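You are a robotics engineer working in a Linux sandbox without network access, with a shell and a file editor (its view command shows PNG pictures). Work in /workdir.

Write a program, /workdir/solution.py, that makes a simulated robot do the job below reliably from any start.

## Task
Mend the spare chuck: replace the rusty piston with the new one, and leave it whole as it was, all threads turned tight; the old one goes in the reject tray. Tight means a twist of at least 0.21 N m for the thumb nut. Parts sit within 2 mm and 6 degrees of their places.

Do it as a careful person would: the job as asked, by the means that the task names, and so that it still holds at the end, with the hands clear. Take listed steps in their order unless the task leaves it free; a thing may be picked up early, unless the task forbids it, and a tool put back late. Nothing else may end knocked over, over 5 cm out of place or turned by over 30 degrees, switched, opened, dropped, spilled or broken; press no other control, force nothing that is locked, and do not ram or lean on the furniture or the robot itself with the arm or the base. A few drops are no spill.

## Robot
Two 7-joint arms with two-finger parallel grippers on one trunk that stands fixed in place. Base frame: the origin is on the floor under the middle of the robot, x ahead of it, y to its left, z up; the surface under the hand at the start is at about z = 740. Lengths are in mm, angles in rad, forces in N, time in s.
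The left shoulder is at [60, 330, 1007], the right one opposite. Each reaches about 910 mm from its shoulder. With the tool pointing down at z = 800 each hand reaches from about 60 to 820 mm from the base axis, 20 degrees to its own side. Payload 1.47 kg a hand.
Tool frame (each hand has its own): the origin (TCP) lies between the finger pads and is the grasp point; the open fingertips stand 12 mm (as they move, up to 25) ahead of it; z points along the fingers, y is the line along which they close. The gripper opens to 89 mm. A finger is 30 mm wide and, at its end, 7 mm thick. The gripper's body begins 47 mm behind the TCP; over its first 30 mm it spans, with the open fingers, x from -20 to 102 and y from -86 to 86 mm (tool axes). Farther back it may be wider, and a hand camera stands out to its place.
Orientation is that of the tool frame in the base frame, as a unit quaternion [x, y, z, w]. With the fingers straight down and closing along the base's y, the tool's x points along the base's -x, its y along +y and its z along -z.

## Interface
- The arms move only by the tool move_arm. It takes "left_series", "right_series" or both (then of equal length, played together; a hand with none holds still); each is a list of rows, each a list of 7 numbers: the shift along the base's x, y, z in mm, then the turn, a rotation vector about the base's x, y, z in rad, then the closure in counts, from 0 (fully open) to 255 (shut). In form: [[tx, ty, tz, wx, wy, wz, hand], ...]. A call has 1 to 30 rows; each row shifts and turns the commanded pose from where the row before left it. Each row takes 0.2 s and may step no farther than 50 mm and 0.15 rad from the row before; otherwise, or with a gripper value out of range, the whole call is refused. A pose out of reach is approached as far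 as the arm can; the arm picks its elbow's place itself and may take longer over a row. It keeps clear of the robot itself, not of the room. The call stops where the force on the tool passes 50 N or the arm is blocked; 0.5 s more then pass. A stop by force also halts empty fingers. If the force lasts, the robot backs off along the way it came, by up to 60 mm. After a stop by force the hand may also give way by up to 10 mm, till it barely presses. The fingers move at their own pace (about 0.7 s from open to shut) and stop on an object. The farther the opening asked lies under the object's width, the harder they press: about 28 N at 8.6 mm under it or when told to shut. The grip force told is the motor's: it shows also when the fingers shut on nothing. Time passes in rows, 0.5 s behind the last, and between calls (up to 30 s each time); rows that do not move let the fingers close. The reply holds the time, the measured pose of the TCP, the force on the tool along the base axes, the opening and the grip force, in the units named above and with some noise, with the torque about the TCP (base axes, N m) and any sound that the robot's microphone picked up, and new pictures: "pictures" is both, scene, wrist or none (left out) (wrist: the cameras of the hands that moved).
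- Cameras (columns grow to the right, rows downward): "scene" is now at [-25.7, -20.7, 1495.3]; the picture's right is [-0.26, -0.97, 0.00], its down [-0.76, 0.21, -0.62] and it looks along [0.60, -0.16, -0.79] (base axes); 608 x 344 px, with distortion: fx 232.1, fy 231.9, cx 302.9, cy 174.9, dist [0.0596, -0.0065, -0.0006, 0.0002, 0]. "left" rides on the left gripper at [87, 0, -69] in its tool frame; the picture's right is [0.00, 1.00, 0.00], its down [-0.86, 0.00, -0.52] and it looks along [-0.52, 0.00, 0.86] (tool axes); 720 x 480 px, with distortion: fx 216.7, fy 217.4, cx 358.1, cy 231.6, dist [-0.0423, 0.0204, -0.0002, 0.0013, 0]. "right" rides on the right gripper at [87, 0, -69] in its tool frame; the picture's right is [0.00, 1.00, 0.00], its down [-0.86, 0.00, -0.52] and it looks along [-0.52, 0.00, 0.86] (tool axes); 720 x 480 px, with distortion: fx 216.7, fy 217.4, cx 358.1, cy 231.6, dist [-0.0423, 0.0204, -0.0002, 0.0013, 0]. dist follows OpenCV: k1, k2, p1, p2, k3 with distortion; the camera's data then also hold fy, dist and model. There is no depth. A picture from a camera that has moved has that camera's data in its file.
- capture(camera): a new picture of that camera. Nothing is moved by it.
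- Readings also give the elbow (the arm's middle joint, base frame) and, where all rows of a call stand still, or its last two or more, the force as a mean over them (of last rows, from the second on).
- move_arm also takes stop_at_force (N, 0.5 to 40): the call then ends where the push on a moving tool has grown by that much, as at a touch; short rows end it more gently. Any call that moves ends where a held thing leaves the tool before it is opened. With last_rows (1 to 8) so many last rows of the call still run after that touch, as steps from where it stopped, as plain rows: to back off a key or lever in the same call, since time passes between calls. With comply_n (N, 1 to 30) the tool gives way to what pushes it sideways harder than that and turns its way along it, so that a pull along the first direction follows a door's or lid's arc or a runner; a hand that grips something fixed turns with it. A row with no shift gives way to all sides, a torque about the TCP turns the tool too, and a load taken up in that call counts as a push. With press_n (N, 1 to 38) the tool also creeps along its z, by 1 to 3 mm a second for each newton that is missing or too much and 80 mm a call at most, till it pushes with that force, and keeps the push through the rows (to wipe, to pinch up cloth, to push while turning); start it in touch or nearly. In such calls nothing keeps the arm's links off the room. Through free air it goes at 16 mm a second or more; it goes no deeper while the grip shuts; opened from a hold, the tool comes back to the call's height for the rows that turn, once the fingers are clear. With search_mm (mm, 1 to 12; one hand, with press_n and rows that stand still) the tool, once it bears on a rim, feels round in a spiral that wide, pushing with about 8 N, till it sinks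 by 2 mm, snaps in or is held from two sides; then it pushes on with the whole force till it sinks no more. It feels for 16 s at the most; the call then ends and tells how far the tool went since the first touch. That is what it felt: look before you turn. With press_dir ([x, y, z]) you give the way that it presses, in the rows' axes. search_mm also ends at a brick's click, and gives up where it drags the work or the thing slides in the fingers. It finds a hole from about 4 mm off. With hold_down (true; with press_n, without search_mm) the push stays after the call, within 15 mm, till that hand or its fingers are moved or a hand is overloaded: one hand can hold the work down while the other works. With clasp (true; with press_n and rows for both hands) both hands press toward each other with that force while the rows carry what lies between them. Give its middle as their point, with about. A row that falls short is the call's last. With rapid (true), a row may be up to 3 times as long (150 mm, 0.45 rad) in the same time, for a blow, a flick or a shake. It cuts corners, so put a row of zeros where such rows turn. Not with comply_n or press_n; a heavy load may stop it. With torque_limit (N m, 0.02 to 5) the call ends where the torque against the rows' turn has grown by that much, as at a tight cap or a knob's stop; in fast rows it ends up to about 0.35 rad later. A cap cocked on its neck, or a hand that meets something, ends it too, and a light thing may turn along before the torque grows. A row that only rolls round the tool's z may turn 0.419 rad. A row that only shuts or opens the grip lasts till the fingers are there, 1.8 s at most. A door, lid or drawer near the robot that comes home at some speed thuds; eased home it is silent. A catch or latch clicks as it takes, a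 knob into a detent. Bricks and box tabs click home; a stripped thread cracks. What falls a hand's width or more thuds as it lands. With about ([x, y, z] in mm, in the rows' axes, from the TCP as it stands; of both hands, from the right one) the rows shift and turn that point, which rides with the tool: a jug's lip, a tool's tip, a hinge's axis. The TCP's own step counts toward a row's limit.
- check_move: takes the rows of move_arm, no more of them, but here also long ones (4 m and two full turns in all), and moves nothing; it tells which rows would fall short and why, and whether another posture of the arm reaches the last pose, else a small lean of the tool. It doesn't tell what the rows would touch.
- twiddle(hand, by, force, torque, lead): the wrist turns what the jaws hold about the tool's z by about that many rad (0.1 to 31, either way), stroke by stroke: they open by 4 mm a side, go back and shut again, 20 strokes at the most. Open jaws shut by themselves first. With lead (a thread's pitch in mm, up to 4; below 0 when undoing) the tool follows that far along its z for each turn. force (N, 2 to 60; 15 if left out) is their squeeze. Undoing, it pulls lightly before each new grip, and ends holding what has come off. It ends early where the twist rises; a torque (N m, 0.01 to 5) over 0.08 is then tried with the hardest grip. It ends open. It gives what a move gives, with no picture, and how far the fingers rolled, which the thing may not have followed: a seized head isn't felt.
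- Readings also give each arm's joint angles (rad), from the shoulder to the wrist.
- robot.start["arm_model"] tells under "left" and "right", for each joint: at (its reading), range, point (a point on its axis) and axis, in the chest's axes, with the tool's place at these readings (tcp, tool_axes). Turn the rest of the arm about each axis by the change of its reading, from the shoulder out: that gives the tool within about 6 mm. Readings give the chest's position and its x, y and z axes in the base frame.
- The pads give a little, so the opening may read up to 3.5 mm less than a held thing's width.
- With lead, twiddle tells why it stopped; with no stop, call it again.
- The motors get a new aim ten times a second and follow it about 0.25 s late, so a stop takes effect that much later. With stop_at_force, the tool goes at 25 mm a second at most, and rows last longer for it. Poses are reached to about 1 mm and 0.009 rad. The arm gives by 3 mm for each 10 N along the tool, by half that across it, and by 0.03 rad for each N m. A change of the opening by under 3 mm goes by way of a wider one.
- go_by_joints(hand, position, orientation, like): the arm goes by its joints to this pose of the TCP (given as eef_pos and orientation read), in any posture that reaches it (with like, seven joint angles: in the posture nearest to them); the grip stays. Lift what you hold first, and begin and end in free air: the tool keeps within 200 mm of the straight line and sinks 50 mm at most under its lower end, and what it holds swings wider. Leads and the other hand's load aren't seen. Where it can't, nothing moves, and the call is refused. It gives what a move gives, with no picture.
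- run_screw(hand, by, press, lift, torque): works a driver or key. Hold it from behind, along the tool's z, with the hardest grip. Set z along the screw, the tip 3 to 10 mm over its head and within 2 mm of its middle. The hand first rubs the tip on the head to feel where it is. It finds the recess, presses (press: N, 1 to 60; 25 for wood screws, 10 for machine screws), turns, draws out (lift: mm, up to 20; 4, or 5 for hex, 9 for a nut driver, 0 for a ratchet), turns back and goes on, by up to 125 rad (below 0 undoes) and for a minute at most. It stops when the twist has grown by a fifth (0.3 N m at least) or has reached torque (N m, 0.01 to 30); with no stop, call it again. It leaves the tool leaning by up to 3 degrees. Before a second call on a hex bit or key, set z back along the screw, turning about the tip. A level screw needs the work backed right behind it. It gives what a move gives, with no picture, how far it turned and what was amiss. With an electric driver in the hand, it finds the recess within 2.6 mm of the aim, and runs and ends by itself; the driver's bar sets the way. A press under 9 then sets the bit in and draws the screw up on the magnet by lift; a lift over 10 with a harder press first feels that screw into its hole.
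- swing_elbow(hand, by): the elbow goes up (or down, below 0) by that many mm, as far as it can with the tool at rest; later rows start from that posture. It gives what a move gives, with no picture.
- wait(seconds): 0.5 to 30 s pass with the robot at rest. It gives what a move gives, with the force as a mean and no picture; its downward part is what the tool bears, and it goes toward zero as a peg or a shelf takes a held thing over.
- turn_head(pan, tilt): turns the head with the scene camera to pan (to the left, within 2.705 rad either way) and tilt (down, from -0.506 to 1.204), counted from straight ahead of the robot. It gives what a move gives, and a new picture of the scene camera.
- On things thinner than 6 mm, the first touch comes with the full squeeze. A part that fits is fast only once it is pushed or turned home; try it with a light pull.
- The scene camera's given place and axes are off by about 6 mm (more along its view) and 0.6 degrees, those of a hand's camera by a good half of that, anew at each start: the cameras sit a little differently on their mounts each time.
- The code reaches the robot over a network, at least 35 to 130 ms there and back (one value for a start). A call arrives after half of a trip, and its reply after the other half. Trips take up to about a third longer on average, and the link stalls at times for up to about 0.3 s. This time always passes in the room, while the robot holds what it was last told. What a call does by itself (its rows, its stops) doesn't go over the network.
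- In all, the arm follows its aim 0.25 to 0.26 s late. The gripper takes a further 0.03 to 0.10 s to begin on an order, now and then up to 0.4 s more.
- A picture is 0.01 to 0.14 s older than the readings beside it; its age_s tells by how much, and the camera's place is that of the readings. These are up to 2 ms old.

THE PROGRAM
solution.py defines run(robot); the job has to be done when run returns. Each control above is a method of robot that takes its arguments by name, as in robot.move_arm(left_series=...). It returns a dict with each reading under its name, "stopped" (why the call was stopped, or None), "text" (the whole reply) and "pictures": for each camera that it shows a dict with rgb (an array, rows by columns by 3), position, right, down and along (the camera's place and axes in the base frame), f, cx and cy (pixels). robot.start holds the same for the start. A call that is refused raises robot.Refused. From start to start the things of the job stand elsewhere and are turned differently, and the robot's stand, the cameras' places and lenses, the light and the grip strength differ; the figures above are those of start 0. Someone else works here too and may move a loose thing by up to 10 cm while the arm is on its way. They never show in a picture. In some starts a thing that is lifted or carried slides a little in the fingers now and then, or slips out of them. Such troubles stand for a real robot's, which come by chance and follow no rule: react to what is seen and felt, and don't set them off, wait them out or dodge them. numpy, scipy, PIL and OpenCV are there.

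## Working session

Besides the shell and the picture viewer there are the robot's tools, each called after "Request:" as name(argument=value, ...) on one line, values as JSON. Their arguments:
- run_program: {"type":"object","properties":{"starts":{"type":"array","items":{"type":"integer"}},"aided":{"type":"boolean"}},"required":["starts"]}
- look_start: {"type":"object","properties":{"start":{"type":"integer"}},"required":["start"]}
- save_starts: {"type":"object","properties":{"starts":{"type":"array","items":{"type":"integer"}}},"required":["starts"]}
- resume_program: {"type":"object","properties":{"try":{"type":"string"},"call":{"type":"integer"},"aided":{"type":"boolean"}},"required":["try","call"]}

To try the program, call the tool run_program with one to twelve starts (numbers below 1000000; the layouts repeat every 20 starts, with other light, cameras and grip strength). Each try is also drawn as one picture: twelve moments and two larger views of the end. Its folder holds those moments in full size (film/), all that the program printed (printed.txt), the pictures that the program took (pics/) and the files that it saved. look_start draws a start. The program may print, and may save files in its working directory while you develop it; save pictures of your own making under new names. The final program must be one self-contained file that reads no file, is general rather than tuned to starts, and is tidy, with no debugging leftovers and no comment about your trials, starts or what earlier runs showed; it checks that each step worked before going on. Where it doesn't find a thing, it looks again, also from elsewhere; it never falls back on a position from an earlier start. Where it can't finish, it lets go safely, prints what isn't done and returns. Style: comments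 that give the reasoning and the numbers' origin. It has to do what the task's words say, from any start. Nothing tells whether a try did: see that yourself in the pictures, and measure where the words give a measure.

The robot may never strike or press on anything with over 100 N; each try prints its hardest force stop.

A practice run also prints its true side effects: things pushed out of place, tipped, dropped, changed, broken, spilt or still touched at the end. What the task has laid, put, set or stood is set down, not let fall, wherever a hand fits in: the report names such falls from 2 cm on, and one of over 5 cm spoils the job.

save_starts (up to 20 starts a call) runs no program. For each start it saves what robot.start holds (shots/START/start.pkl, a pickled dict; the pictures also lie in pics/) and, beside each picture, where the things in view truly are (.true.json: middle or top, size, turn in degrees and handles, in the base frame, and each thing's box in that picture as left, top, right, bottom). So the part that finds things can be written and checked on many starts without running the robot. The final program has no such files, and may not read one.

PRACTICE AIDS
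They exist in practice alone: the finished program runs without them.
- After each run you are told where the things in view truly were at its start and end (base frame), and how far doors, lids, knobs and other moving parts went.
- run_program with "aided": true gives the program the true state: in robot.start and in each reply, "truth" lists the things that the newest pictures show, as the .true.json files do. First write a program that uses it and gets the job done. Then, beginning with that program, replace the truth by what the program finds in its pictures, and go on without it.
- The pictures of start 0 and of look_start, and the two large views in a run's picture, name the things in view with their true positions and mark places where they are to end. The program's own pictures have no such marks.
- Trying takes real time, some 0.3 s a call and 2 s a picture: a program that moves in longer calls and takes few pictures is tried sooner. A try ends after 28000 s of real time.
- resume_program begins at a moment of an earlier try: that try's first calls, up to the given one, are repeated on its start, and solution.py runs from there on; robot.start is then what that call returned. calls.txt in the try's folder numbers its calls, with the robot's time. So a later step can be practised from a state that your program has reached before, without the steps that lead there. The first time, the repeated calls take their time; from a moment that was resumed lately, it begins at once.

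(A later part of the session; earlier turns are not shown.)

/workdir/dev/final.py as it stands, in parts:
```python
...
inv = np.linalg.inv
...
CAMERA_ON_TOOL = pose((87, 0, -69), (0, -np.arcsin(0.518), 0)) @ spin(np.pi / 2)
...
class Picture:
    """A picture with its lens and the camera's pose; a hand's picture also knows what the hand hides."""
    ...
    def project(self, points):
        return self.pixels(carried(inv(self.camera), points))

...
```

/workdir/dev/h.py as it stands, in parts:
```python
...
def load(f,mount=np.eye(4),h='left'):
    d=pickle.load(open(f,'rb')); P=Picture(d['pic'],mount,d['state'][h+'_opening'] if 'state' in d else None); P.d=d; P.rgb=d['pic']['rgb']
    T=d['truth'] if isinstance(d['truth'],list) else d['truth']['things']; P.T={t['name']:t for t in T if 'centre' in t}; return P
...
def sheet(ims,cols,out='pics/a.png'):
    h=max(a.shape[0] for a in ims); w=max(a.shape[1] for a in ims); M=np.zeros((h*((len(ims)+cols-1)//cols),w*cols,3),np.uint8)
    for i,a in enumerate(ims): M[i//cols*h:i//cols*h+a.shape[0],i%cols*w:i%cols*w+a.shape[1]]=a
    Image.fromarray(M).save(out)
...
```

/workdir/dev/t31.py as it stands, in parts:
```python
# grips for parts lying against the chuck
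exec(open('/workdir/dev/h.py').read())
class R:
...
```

Request:
run_program(starts=[100,101,102,103,104,105,106,107,108,109,110,111])

```text
start 100: the program ran to its end; ended at 738 s after 395 calls; force stops 0; side effects: none; picture: runs/020_start100/film.png
truly, at the start (base frame, mm): new piston middle [527.0, -99.0, 764.0], turned -76.0 degrees; chuck cover middle [610.0, 0.0, 791.0], turned -90.0 degrees; thumb nut middle [610.0, 60.0, 799.0], turned -90.0 degrees; thumb nut middle [610.0, -60.0, 799.0], turned -90.0 degrees; rusty piston middle [610.0, 0.0, 784.0], turned -90.0 degrees; reject tray top [585.0, -250.0, 744.0], turned -90.0 degrees; reject tray middle [585.0, -250.0, 752.0], turned -90.0 degrees
truly, at the end (base frame, mm): new piston middle [610.0, 0.0, 784.0], turned -76.0 degrees; chuck cover middle [610.0, 1.0, 791.0], turned -90.0 degrees; thumb nut middle [610.0, 60.0, 799.0], turned -108.0 degrees; thumb nut middle [610.0, -60.0, 799.0], turned 43.0 degrees; rusty piston middle [586.0, -250.0, 767.0], turned -110.0 degrees; reject tray top [585.0, -250.0, 744.0], turned -90.0 degrees; reject tray middle [585.0, -250.0, 752.0], turned -90.0 degrees; leaflet middle [834.0, 51.0, 873.0], turned -77.0 degrees
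Setback: the cover slipped out of the fingers.
The chuck is mended and the rusty piston is in the reject tray.

start 101: the program ran to its end; ended at 738 s after 415 calls; force stops 0; side effects: none; picture: runs/020_start101/film.png
truly, at the start (base frame, mm): new piston middle [695.0, 161.0, 764.0], turned 148.0 degrees; chuck cover middle [560.0, 50.0, 791.0], turned -90.0 degrees; thumb nut middle [560.0, 110.0, 799.0], turned -90.0 degrees; thumb nut middle [560.0, -10.0, 799.0], turned -90.0 degrees; rusty piston middle [560.0, 50.0, 784.0], turned -90.0 degrees; reject tray top [535.0, -200.0, 744.0], turned -90.0 degrees; reject tray middle [535.0, -200.0, 752.0], turned -90.0 degrees
truly, at the end (base frame, mm): new piston middle [560.0, 50.0, 784.0], turned 137.0 degrees; chuck cover middle [561.0, 50.0, 791.0], turned -90.0 degrees; thumb nut middle [560.0, 110.0, 799.0], turned 165.0 degrees; thumb nut middle [560.0, -10.0, 799.0], turned 143.0 degrees; rusty piston middle [521.0, -201.0, 767.0], turned -110.0 degrees; reject tray top [535.0, -200.0, 744.0], turned -90.0 degrees; reject tray middle [535.0, -200.0, 752.0], turned -90.0 degrees; leaflet middle [863.0, 99.0, 873.0], turned -96.0 degrees
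Setback: the fingers met something over the cover.
The chuck is mended and the rusty piston is in the reject tray.

start 102: the program ran to its end; ended at 740 s after 426 calls; force stops 0; side effects: none; picture: runs/020_start102/film.png
truly, at the start (base frame, mm): new piston middle [359.0, 139.0, 764.0], turned 89.0 degrees; chuck cover middle [560.0, 100.0, 791.0], turned -90.0 degrees; thumb nut middle [560.0, 160.0, 799.0], turned -90.0 degrees; thumb nut middle [560.0, 40.0, 799.0], turned -90.0 degrees; rusty piston middle [560.0, 100.0, 784.0], turned -90.0 degrees; reject tray top [535.0, -150.0, 744.0], turned -90.0 degrees; reject tray middle [535.0, -150.0, 752.0], turned -90.0 degrees
truly, at the end (base frame, mm): new piston middle [560.0, 100.0, 784.0], turned 100.0 degrees; chuck cover middle [560.0, 100.0, 791.0], turned -90.0 degrees; thumb nut middle [560.0, 160.0, 799.0], turned -110.0 degrees; thumb nut middle [560.0, 40.0, 799.0], turned 169.0 degrees; rusty piston middle [537.0, -150.0, 767.0], turned -110.0 degrees; reject tray top [535.0, -150.0, 744.0], turned -90.0 degrees; reject tray middle [535.0, -150.0, 752.0], turned -90.0 degrees; leaflet middle [817.0, 122.0, 873.0], turned -93.0 degrees
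The chuck is mended and the rusty piston is in the reject tray.

start 103: the program ran to its end; ended at 700 s after 390 calls; force stops 0; side effects: none; picture: runs/020_start103/film.png
truly, at the start (base frame, mm): new piston middle [491.0, 117.0, 764.0], turned -114.0 degrees; chuck cover middle [610.0, 100.0, 791.0], turned -90.0 degrees; thumb nut middle [610.0, 160.0, 799.0], turned -90.0 degrees; thumb nut middle [610.0, 40.0, 799.0], turned -90.0 degrees; rusty piston middle [610.0, 100.0, 784.0], turned -90.0 degrees; reject tray top [585.0, -150.0, 744.0], turned -90.0 degrees; reject tray middle [585.0, -150.0, 752.0], turned -90.0 degrees
truly, at the end (base frame, mm): new piston middle [610.0, 100.0, 784.0], turned -114.0 degrees; chuck cover middle [610.0, 99.0, 791.0], turned -90.0 degrees; thumb nut middle [610.0, 160.0, 799.0], turned 168.0 degrees; thumb nut middle [610.0, 40.0, 799.0], turned 160.0 degrees; rusty piston middle [569.0, -150.0, 767.0], turned -110.0 degrees; reject tray top [585.0, -150.0, 744.0], turned -90.0 degrees; reject tray middle [585.0, -150.0, 752.0], turned -90.0 degrees; leaflet middle [794.0, 55.0, 873.0], turned -79.0 degrees
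The chuck is mended and the rusty piston is in the reject tray.

start 104: the program ran to its end; ended at 689 s after 374 calls; force stops 0; side effects: none; picture: runs/020_start104/film.png
truly, at the start (base frame, mm): new piston middle [441.0, 52.0, 764.0], turned -160.0 degrees; chuck cover middle [560.0, 100.0, 791.0], turned -90.0 degrees; thumb nut middle [560.0, 160.0, 799.0], turned -90.0 degrees; thumb nut middle [560.0, 40.0, 799.0], turned -90.0 degrees; rusty piston middle [560.0, 100.0, 784.0], turned -90.0 degrees; reject tray top [535.0, -150.0, 744.0], turned -90.0 degrees; reject tray middle [535.0, -150.0, 752.0], turned -90.0 degrees
truly, at the end (base frame, mm): new piston middle [559.0, 100.0, 784.0], turned -155.0 degrees; chuck cover middle [560.0, 100.0, 791.0], turned -90.0 degrees; thumb nut middle [560.0, 160.0, 799.0], turned -108.0 degrees; thumb nut middle [560.0, 40.0, 799.0], turned 172.0 degrees; rusty piston middle [534.0, -150.0, 767.0], turned -110.0 degrees; reject tray top [535.0, -150.0, 744.0], turned -90.0 degrees; reject tray middle [535.0, -150.0, 752.0], turned -90.0 degrees; leaflet middle [750.0, 19.0, 873.0], turned -80.0 degrees
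The chuck is mended and the rusty piston is in the reject tray.

start 105: the program ran to its end; ended at 693 s after 383 calls; force stops 0; side effects: none; picture: runs/020_start105/film.png
truly, at the start (base frame, mm): new piston middle [683.0, 153.0, 764.0], turned -108.0 degrees; chuck cover middle [610.0, 0.0, 791.0], turned -90.0 degrees; thumb nut middle [610.0, 60.0, 799.0], turned -90.0 degrees; thumb nut middle [610.0, -60.0, 799.0], turned -90.0 degrees; rusty piston middle [610.0, 0.0, 784.0], turned -90.0 degrees; reject tray top [585.0, -250.0, 744.0], turned -90.0 degrees; reject tray middle [585.0, -250.0, 752.0], turned -90.0 degrees
truly, at the end (base frame, mm): new piston middle [610.0, 0.0, 784.0], turned -128.0 degrees; chuck cover middle [610.0, 1.0, 791.0], turned -90.0 degrees; thumb nut middle [610.0, 60.0, 799.0], turned 158.0 degrees; thumb nut middle [610.0, -60.0, 799.0], turned -115.0 degrees; rusty piston middle [568.0, -214.0, 767.0], turned 160.0 degrees; reject tray top [585.0, -250.0, 744.0], turned -90.0 degrees; reject tray middle [585.0, -250.0, 752.0], turned -90.0 degrees; leaflet middle [877.0, -129.0, 873.0], turned -102.0 degrees
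The chuck is mended and the rusty piston is in the reject tray.

start 106: the program ran to its end; ended at 695 s after 380 calls; force stops 0; side effects: none; picture: runs/020_start106/film.png
truly, at the start (base frame, mm): new piston middle [754.0, 128.0, 764.0], turned -108.0 degrees; chuck cover middle [610.0, 100.0, 791.0], turned -90.0 degrees; thumb nut middle [610.0, 160.0, 799.0], turned -90.0 degrees; thumb nut middle [610.0, 40.0, 799.0], turned -90.0 degrees; rusty piston middle [610.0, 100.0, 784.0], turned -90.0 degrees; reject tray top [585.0, -150.0, 744.0], turned -90.0 degrees; reject tray middle [585.0, -150.0, 752.0], turned -90.0 degrees
truly, at the end (base frame, mm): new piston middle [610.0, 100.0, 784.0], turned -98.0 degrees; chuck cover middle [611.0, 99.0, 791.0], turned -90.0 degrees; thumb nut middle [610.0, 160.0, 799.0], turned 156.0 degrees; thumb nut middle [610.0, 40.0, 799.0], turned 153.0 degrees; rusty piston middle [571.0, -151.0, 767.0], turned -110.0 degrees; reject tray top [585.0, -150.0, 744.0], turned -90.0 degrees; reject tray middle [585.0, -150.0, 752.0], turned -90.0 degrees; leaflet middle [933.0, 43.0, 873.0], turned -96.0 degrees
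The chuck is mended and the rusty piston is in the reject tray.

start 107: the program ran to its end; ended at 681 s after 377 calls; force stops 0; side effects: none; picture: runs/020_start107/film.png
truly, at the start (base frame, mm): new piston middle [541.0, 205.0, 764.0], turned -88.0 degrees; chuck cover middle [610.0, 0.0, 791.0], turned -90.0 degrees; thumb nut middle [610.0, 60.0, 799.0], turned -90.0 degrees; thumb nut middle [610.0, -60.0, 799.0], turned -90.0 degrees; rusty piston middle [610.0, 0.0, 784.0], turned -90.0 degrees; reject tray top [585.0, -250.0, 744.0], turned -90.0 degrees; reject tray middle [585.0, -250.0, 752.0], turned -90.0 degrees; leaflet middle [792.0, -99.0, 873.0], turned -89.0 degrees
truly, at the end (base frame, mm): new piston middle [610.0, 0.0, 784.0], turned -108.0 degrees; chuck cover middle [611.0, 1.0, 791.0], turned -90.0 degrees; thumb nut middle [610.0, 60.0, 799.0], turned -109.0 degrees; thumb nut middle [610.0, -60.0, 799.0], turned 39.0 degrees; rusty piston middle [584.0, -249.0, 767.0], turned -110.0 degrees; reject tray top [585.0, -250.0, 744.0], turned -90.0 degrees; reject tray middle [585.0, -250.0, 752.0], turned -90.0 degrees; leaflet middle [792.0, -99.0, 873.0], turned -89.0 degrees
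The chuck is mended and the rusty piston is in the reject tray.

start 108: the program ran to its end; ended at 700 s after 390 calls; force stops 0; side effects: none; picture: runs/020_start108/film.png
truly, at the start (base frame, mm): new piston middle [675.0, 320.0, 764.0], turned 22.0 degrees; chuck cover middle [610.0, 150.0, 791.0], turned -90.0 degrees; thumb nut middle [610.0, 210.0, 799.0], turned -90.0 degrees; thumb nut middle [610.0, 90.0, 799.0], turned -90.0 degrees; rusty piston middle [610.0, 150.0, 784.0], turned -90.0 degrees; reject tray top [585.0, -100.0, 744.0], turned -90.0 degrees; reject tray middle [585.0, -100.0, 752.0], turned -90.0 degrees
truly, at the end (base frame, mm): new piston middle [610.0, 149.0, 784.0], turned 1.0 degrees; chuck cover middle [610.0, 150.0, 791.0], turned -90.0 degrees; thumb nut middle [610.0, 210.0, 799.0], turned 167.0 degrees; thumb nut middle [610.0, 90.0, 799.0], turned 157.0 degrees; rusty piston middle [583.0, -101.0, 767.0], turned -110.0 degrees; reject tray top [585.0, -100.0, 744.0], turned -90.0 degrees; reject tray middle [585.0, -100.0, 752.0], turned -90.0 degrees; leaflet middle [926.0, 134.0, 873.0], turned -87.0 degrees
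The chuck is mended and the rusty piston is in the reject tray.

start 109: the program ran to its end; ended at 749 s after 433 calls; force stops 0; side effects: none; picture: runs/020_start109/film.png
truly, at the start (base frame, mm): new piston middle [656.0, 363.0, 764.0], turned -113.0 degrees; chuck cover middle [560.0, 150.0, 791.0], turned -90.0 degrees; thumb nut middle [560.0, 210.0, 799.0], turned -90.0 degrees; thumb nut middle [560.0, 90.0, 799.0], turned -90.0 degrees; rusty piston middle [560.0, 150.0, 784.0], turned -90.0 degrees; reject tray top [535.0, -100.0, 744.0], turned -90.0 degrees; reject tray middle [535.0, -100.0, 752.0], turned -90.0 degrees
truly, at the end (base frame, mm): new piston middle [560.0, 150.0, 784.0], turned -134.0 degrees; chuck cover middle [560.0, 151.0, 791.0], turned -90.0 degrees; thumb nut middle [560.0, 210.0, 799.0], turned 136.0 degrees; thumb nut middle [560.0, 90.0, 799.0], turned 174.0 degrees; rusty piston middle [536.0, -101.0, 767.0], turned -119.0 degrees; reject tray top [535.0, -100.0, 744.0], turned -90.0 degrees; reject tray middle [535.0, -100.0, 752.0], turned -90.0 degrees
Setback: the fingers did not close on the cover.
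The chuck is mended and the rusty piston is in the reject tray.

start 110: the program ran to its end; ended at 775 s after 429 calls; force stops 0; side effects: none; picture: runs/020_start110/film.png
truly, at the start (base frame, mm): new piston middle [470.0, 149.0, 764.0], turned -76.0 degrees; chuck cover middle [560.0, 100.0, 791.0], turned -90.0 degrees; thumb nut middle [560.0, 160.0, 799.0], turned -90.0 degrees; thumb nut middle [560.0, 40.0, 799.0], turned -90.0 degrees; rusty piston middle [560.0, 100.0, 784.0], turned -90.0 degrees; reject tray top [535.0, -150.0, 744.0], turned -90.0 degrees; reject tray middle [535.0, -150.0, 752.0], turned -90.0 degrees
truly, at the end (base frame, mm): new piston middle [560.0, 100.0, 784.0], turned -75.0 degrees; chuck cover middle [560.0, 99.0, 791.0], turned -90.0 degrees; thumb nut middle [560.0, 160.0, 799.0], turned -136.0 degrees; thumb nut middle [560.0, 40.0, 799.0], turned 110.0 degrees; rusty piston middle [536.0, -150.0, 767.0], turned -110.0 degrees; reject tray top [535.0, -150.0, 744.0], turned -90.0 degrees; reject tray middle [535.0, -150.0, 752.0], turned -90.0 degrees; leaflet middle [845.0, -5.0, 873.0], turned -97.0 degrees
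Setback: the thumb nut slipped out of the fingers.
Setback: the cover slipped out of the fingers.
The chuck is mended and the rusty piston is in the reject tray.

start 111: the program ran to its end; ended at 745 s after 434 calls; force stops 0; side effects: none; picture: runs/020_start111/film.png
truly, at the start (base frame, mm): new piston middle [524.0, 317.0, 764.0], turned -102.0 degrees; chuck cover middle [610.0, 50.0, 791.0], turned -90.0 degrees; thumb nut middle [610.0, 110.0, 799.0], turned -90.0 degrees; thumb nut middle [610.0, -10.0, 799.0], turned -90.0 degrees; rusty piston middle [610.0, 50.0, 784.0], turned -90.0 degrees; reject tray top [585.0, -200.0, 744.0], turned -90.0 degrees; reject tray middle [585.0, -200.0, 752.0], turned -90.0 degrees; leaflet middle [767.0, 99.0, 873.0], turned -87.0 degrees
truly, at the end (base frame, mm): new piston middle [610.0, 49.0, 783.0], turned -122.0 degrees; chuck cover middle [610.0, 49.0, 791.0], turned -90.0 degrees; thumb nut middle [610.0, 110.0, 799.0], turned 153.0 degrees; thumb nut middle [610.0, -10.0, 799.0], turned 161.0 degrees; rusty piston middle [585.0, -166.0, 767.0], turned -100.0 degrees; reject tray top [585.0, -200.0, 744.0], turned -90.0 degrees; reject tray middle [585.0, -200.0, 752.0], turned -90.0 degrees; leaflet middle [767.0, 99.0, 873.0], turned -87.0 degrees
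Setback: the fingers did not close on the spring pack.
The chuck is mended and the rusty piston is in the reject tray.
```

```bash
cd /workdir && ls runs/020_start101 runs/020_start101/pics | head -12; ls runs/020_start101/pics/*.png | wc -l; sed -n 1,3p runs/020_start101/calls.txt | cut -c1-300; for s in 101 109 111; do echo $s; ls runs/020_start$s/pics/*.png | sed 's/.*\///; s/_.*//' | xargs; done
```

```text
runs/020_start101:
calls.txt
film
film.png
pics
printed.txt
solution.py

runs/020_start101/pics:
000_left.json
000_left.png
000_right.json
61
1 2.7 s move_arm
2 5.5 s move_arm
3 7.3 s move_arm
101
000 000 000 005 008 010 013 015 018 020 025 033 082 088 090 097 142 148 150 162 165 171 173 185 188 194 206 210 211 217 220 228 230 243 255 257 269 271 279 282 284 286 288 290 295 304 306 308 311 321 323 331 333 388 390 397 399 456 458 460 462
109
000 000 000 008 010 013 015 018 021 023 028 036 079 085 087 099 144 149 152 163 167 173 175 186 190 195 208 212 213 218 220 232 234 245 256 258 268 271 285 288 290 292 294 296 298 310 312 324 326 336 338 407 411 418 421 474 476 478 480
111
000 000 000 005 008 010 013 015 018 020 025 034 083 089 091 100 145 151 153 164 167 173 175 185 188 194 206 210 211 216 218 226 228 230 233 243 258 260 262 265 267 269 271 282 284 295 298 309 311 323 325 336 338 399 401 408 410 475 477 479 481
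```

View /workdir/runs/020_start101/film.png

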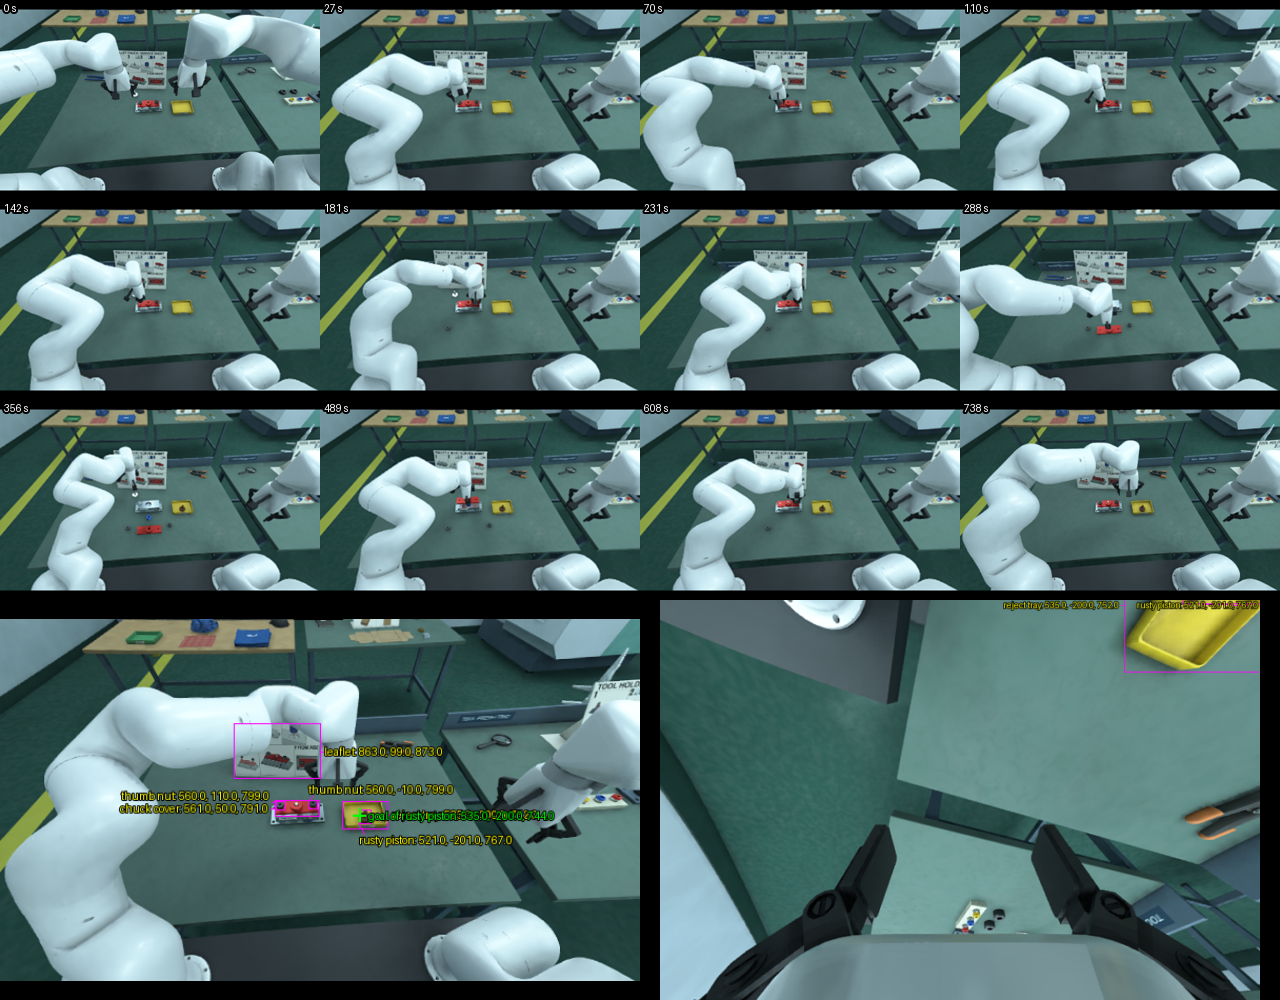

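```bash
cd /workdir && cat > dev/top.py <<'E'
# top.py run:n,n,... : pictures of a run projected on the table
exec(open('/workdir/dev/h.py').read())
ims=[]; cols=0
for a in sys.argv[1:]:
    run,ns=a.split(':'); cols=max(cols,len(ns.split(',')))
    for n in ns.split(','):
        f=glob.glob(f'runs/{run}/pics/{int(n):03d}_*.png')[0]; d=json.load(open(f[:-3]+'json')); d['rgb']=np.array(Image.open(f).convert('RGB'))
        P=Picture(d); X,Y=np.mgrid[680:250:-1.5,380:-120:-1.5]
        im=cv2.remap(d['rgb'],np.float32(P.project(np.dstack([X,Y,X*0+752]))),None,cv2.INTER_LINEAR)
        t=(P.given@inv(CAMERA_ON_TOOL))[:3,3]; cv2.drawMarker(im,(int((380-t[1])/1.5),int((680-t[0])/1.5)),(255,255,0),0,9)
        cv2.putText(im,f'{run[9:]} {n}',(3,14),0,.5,(255,255,0),1); ims.append(im)
sheet(ims,cols)
E
python3 dev/top.py 020_start101:165,271,282,295 020_start109:167,271,288,310 020_start111:188,243,260,282
```

```text
(no output)
```

View /workdir/pics/a.png

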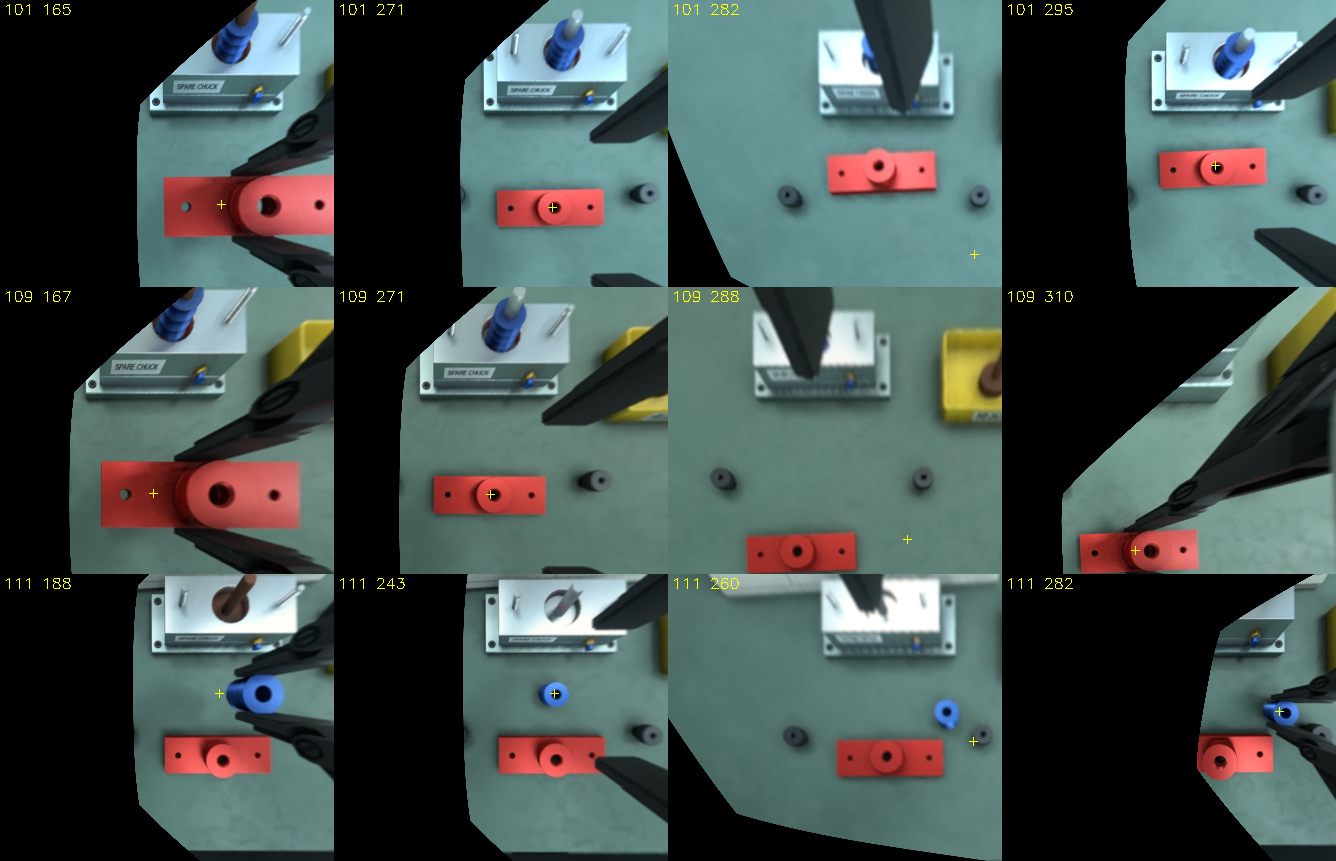

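```bash
cd /workdir && ls && cat dev/build.sh && wc -l dev/src/*.py solution.py && cat dev/salt.py dev/drop.py dev/dbg.py
```

```text
__pycache__
dev
pics
runs
shots
solution.py
start0
tab.py
#!/bin/bash
# build.sh [extra dev files appended]
cd /workdir
cat dev/src/*.py > dev/final.py
cat dev/final.py "$@" > solution.py
python3 -m py_compile solution.py && wc -l dev/final.py
    11 dev/src/00_head.py
   179 dev/src/10_geometry.py
    32 dev/src/15_hand.py
    79 dev/src/18_things.py
   206 dev/src/20_picture.py
   272 dev/src/30_bench.py
   154 dev/src/40_arm.py
    71 dev/src/50_grasp.py
   441 dev/src/60_mechanic.py
    25 dev/src/70_run.py
  1470 solution.py
  2940 total
SALT=2


# ===== forced drops =====
DROPS, NEAR_RATE, FAR_RATE = 5, 0.05, 0.003
_mi = Mechanic.__init__
def _minit(s, robot):
    _G['m'] = s; _G['drops'] = 0; _G['rng'] = np.random.default_rng(int(abs(robot.start['left_eef_pos'][0] * 1e3 + robot.start['right_eef_pos'][1] * 10)) + SALT); _mi(s, robot)
    _G['from'] = _G['rng'].integers(0, 8); _G['carries'] = 0
Mechanic.__init__ = _minit
_pu = Mechanic.pick_up
def _pick(s, part, places):
    _G['lifted'] = False; _G['carries'] += 1; _pu(s, part, places)
Mechanic.pick_up = _pick
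def _move(s, **k):
    call = _Robot.__getattr__(s, 'move_arm'); m = _G['m']
    if m is None or not getattr(m, 'held', None) or _G['drops'] >= DROPS or _G['carries'] <= _G['from'] or set(k) & {'about', 'pictures', 'press_n'}: return call(**k)
    key = m.arm.side + '_series'; rows = np.array(k[key])
    if m.arm.reading('grip_force') < 20 or m.arm.asked_opening > m.held.handle.width: return call(**k)
    at = (m.arm.tool @ m.in_hand)[:3, 3] + np.cumsum(rows[:, :3], 0)
    for i, p in enumerate(at):
        _G['lifted'] |= p[2] > m.held.pose[2, 3] + 22
        q = carried(inv(m.bench.body.pose), p); t = carried(inv(m.bench.tray.pose), p)
        near = BODY.solids[0].beside(q) < 25 and p[2] > TABLE + m.held.entry or abs(TRAY.solids[0].beside(t)) < 25
        if _G['lifted'] and p[2] > TABLE + 20 and _G['rng'].random() < (NEAR_RATE * (1 if norm(rows[i, :2]) < 5 else 3) if near else FAR_RATE):
            _G['drops'] += 1; j = max(i - 1, 0)
            part = np.vstack([rows[:i + 2], [[0] * 6 + [rows[0, 6]]] * 2])[:30]; part[j:, 6] = 255 * (1 - (m.held.handle.width + 7) / FULLY_OPEN)
            log('FORCED DROP', m.held.name, 'row', i, q); call(**{**k, key: part.tolist()})
            r = dict(call(**{key: [[0] * 6 + [rows[0, 6]]]})); r['stopped'] = 'forced'; return r
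    return call(**k)
_Robot.move_arm = _move
class _Abort(Exception): pass
_sb2 = Setback.__init__
def _sb3(s, *a):
    _sb2(s, *a); _G['bad'] = _G.get('bad', 0) + ('nowhere' in a[0]) * 3 + ('no hand' in a[0])
    if _G['bad'] >= 3: raise _Abort(a[0])
Setback.__init__ = _sb3


# ===== development wrappers =====
import pickle, time, traceback, os
np.set_printoptions(precision=2, suppress=True, linewidth=200)
_LOG = open('log.txt', 'a', buffering=1)
_G = dict(n=0, pic=0, depth=0, t=0, m=None, truth=None)
def log(*a):
    print(f"[{_G['n']:4d} {_G['t']:6.1f}]" + '  ' * _G['depth'], *a, file=_LOG)
def _p(T):
    return f"({T[0,3]:.1f},{T[1,3]:.1f},{T[2,3]:.1f} tilt {np.degrees(tilt_of(T)):.1f} yaw {np.degrees(yaw_of(T)):.1f})"
def _s(v):
    if isinstance(v, np.ndarray): return _p(v) if v.shape == (4, 4) else str(v)
    if isinstance(v, Thing): return v.name
    if isinstance(v, Arm): return v.side
    if isinstance(v, Picture): return f"pic{v.n}"
    if isinstance(v, Fit): return f"fit {v.score:.2f} {_p(v.pose)}"
    if isinstance(v, (list, tuple)): return '[' + ','.join(_s(x) for x in v[:3]) + (f',..{len(v)}' if len(v) > 3 else '') + ']' if len(v) < 9 else f'[{_s(v[0])}..{len(v)}]'
    if isinstance(v, (float, np.floating)): return f"{v:.3f}"
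    return str(v)[:40]
class _Robot:
    def __init__(s, r): s._r = r; s.start = r.start; s.Refused = r.Refused
    def __getattr__(s, name):
        def call(**k):
            _G['n'] += 1
            r = getattr(s._r, name)(**k)
            _G['t'] = r.get('time', _G['t'])
            if r.get('pictures'): _G['truth'] = r.get('truth')
            if name == 'move_arm':
                h = 'left' if 'left_series' in k else 'right'; rows = np.array(k[h + '_series'])
                ex = {a: b for a, b in r.items() if not a.startswith(('left', 'right', 'chest', 'head', 'stopped')) and a not in ('text', 'pictures', 'truth', 'time', 'taken')}
                log('.', h[0], len(rows), rows[:, :6].sum(0), {a: b for a, b in k.items() if 'series' not in a} or '', '->', r[h + '_eef_pos'], 'F', r.get(h + '_mean force', r[h + '_wrist_force']), 'M', r[h + '_moment'], 'op', r[h + '_opening'], r[h + '_grip_force'], 'J7', r[h + '_joint angles'][6], np.round(r[h + '_joint angles'][:3], 1), (r['stopped'] or '')[:150], ex or '')
            else: log('.', name, r['text'][:150].replace('\n', ' '))
            return r
        return call
def _wrap(owner, name, enter=False):
    f = owner[name] if isinstance(owner, dict) else getattr(owner, name)
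    def g(*a, **k):
        args = ' '.join(_s(x) for x in a if not isinstance(x, (Mechanic, Bench, Shape)))
        if enter: log('>', name, args)
        _G['depth'] += 1; t = time.process_time()
        try: r = f(*a, **k)
        finally: _G['depth'] -= 1
        t = time.process_time() - t
        if r is not None or not enter: log('<', name, '' if enter else args, '=', _s(r), f'cpu {t:.1f}' if t > 1.5 else '')
        return r
    if isinstance(owner, dict): owner[name] = g
    else: setattr(owner, name, g)
for _n in ('square_up survey search pick_up carry_over set_down let_go park line_up push_home comes_off unscrew start_thread screw_down tighten take_off reject put_on recover inspect give_up lower travel').split():
    if hasattr(Mechanic, _n): _wrap(Mechanic, _n, True)
for _n in ('sightings', 'recognise', 'parking_place'): _wrap(Bench, _n)
_wrap(Arm, 'roll_to'); _wrap(Arm, 'settle', True)
for _n in ('calibrate', 'choose_grip'): _wrap(globals(), _n)
_pi = Picture.__init__
def _init(s, data, mount=np.eye(4), opening=None):
    _pi(s, data, mount, opening); _G['pic'] += 1; s.n = _G['pic']; s.truth = _G['truth']
    d = dict(data); d['rgb'] = cv2.imencode('.png', np.asarray(d['rgb']))[1]
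    pickle.dump(dict(pic=d, opening=opening, truth=_G['truth'], call=_G['n']), open(f'p{s.n}.pkl', 'wb'))
Picture.__init__ = _init
_fp = fit_pose
_FITS = []
def fit_pose(shape, pictures, guesses, shift, turn, reach=7, behind=None):
    guesses = list(guesses); r = _fp(shape, pictures, guesses, shift, turn, reach, behind)
    nm = lambda sh: [k for k, v in globals().items() if v is sh][0]
    members = [(nm(sh), at) for sh, at in shape.members] if isinstance(shape, Assembly) else [(nm(shape), np.eye(4))]
    _FITS.append(dict(members=members, pics=[(p.n, inv(p.given) @ p.camera) for p in pictures], pose=r.pose, score=r.score, guess=guesses[0]))
    if 'nodump' not in _G: pickle.dump(_FITS, open('fits.pkl', 'wb'))
    if 'quiet' in _G: _G['quiet'].append(f'{len(_FITS)-1}:{r.score:.2f}')
    else: log(f'FIT{len(_FITS)-1}', members[0][0], len(members), _s(pictures), len(guesses), f'score {r.score:.2f}', _p(r.pose), 'moved', (inv(guesses[0]) @ r.pose)[:3, 3], _truth(r.pose, shape) if members[0][0] != 'BODY' else '')
    return r
def _truth(at, shape):
    T = _G['truth'] or []
    T = [t for t in (T if isinstance(T, list) else T['things']) if 'centre' in t]
    if not T: return ''
    c = carried(at, (0, 0, shape.rims[:, 2].max() / 2)); t = min(T, key=lambda t: norm(t['centre'] - c))
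    return f"| {t['name'][:9]} err {(c - t['centre']).round(1)} tilt {t.get('tilt')}"
_li = Mechanic.look_in_hand
def _look(s, p):
    a = s.in_hand; _G['quiet'] = []
    try: r = _li(s, p)
    finally: q = _G.pop('quiet')
    log('IN HAND', s.held.name, q, _p(DOWN @ a), '->', _p(DOWN @ s.in_hand), _truth(s.arm.tool @ s.in_hand, s.held.shape)); return r
Mechanic.look_in_hand = _look
_rc = Bench.recognise
def _recognise(s, thing, pictures, place):
    _G['quiet'] = []; _G['nodump'] = True; n = len(_FITS)
    try: r = _rc(s, thing, pictures, place)
    finally: q = _G.pop('quiet'); _G.pop('nodump')
    f = next(f for f in _FITS[::-1] if f['pose'] is thing.pose) if r else max(_FITS[n:], key=lambda f: f['score'])
    _FITS[n:] = [f]; pickle.dump(_FITS, open('fits.pkl', 'wb'))
    log(f'FIT{n}', thing.name, _s(pictures), len(q), f"score {f['score']:.2f}", _p(f['pose']), _truth(f['pose'], thing.shape)); return r
Bench.recognise = _recognise
_si = Setback.__init__
def _sb(s, *a): _si(s, *a); log('SETBACK', *a)
Setback.__init__ = _sb
_run = run
def run(robot):
    try: _run(_Robot(robot))
    except Exception:
        log(traceback.format_exc()); print(traceback.format_exc()[-60 if "_Abort" in traceback.format_exc() else -500:])
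```

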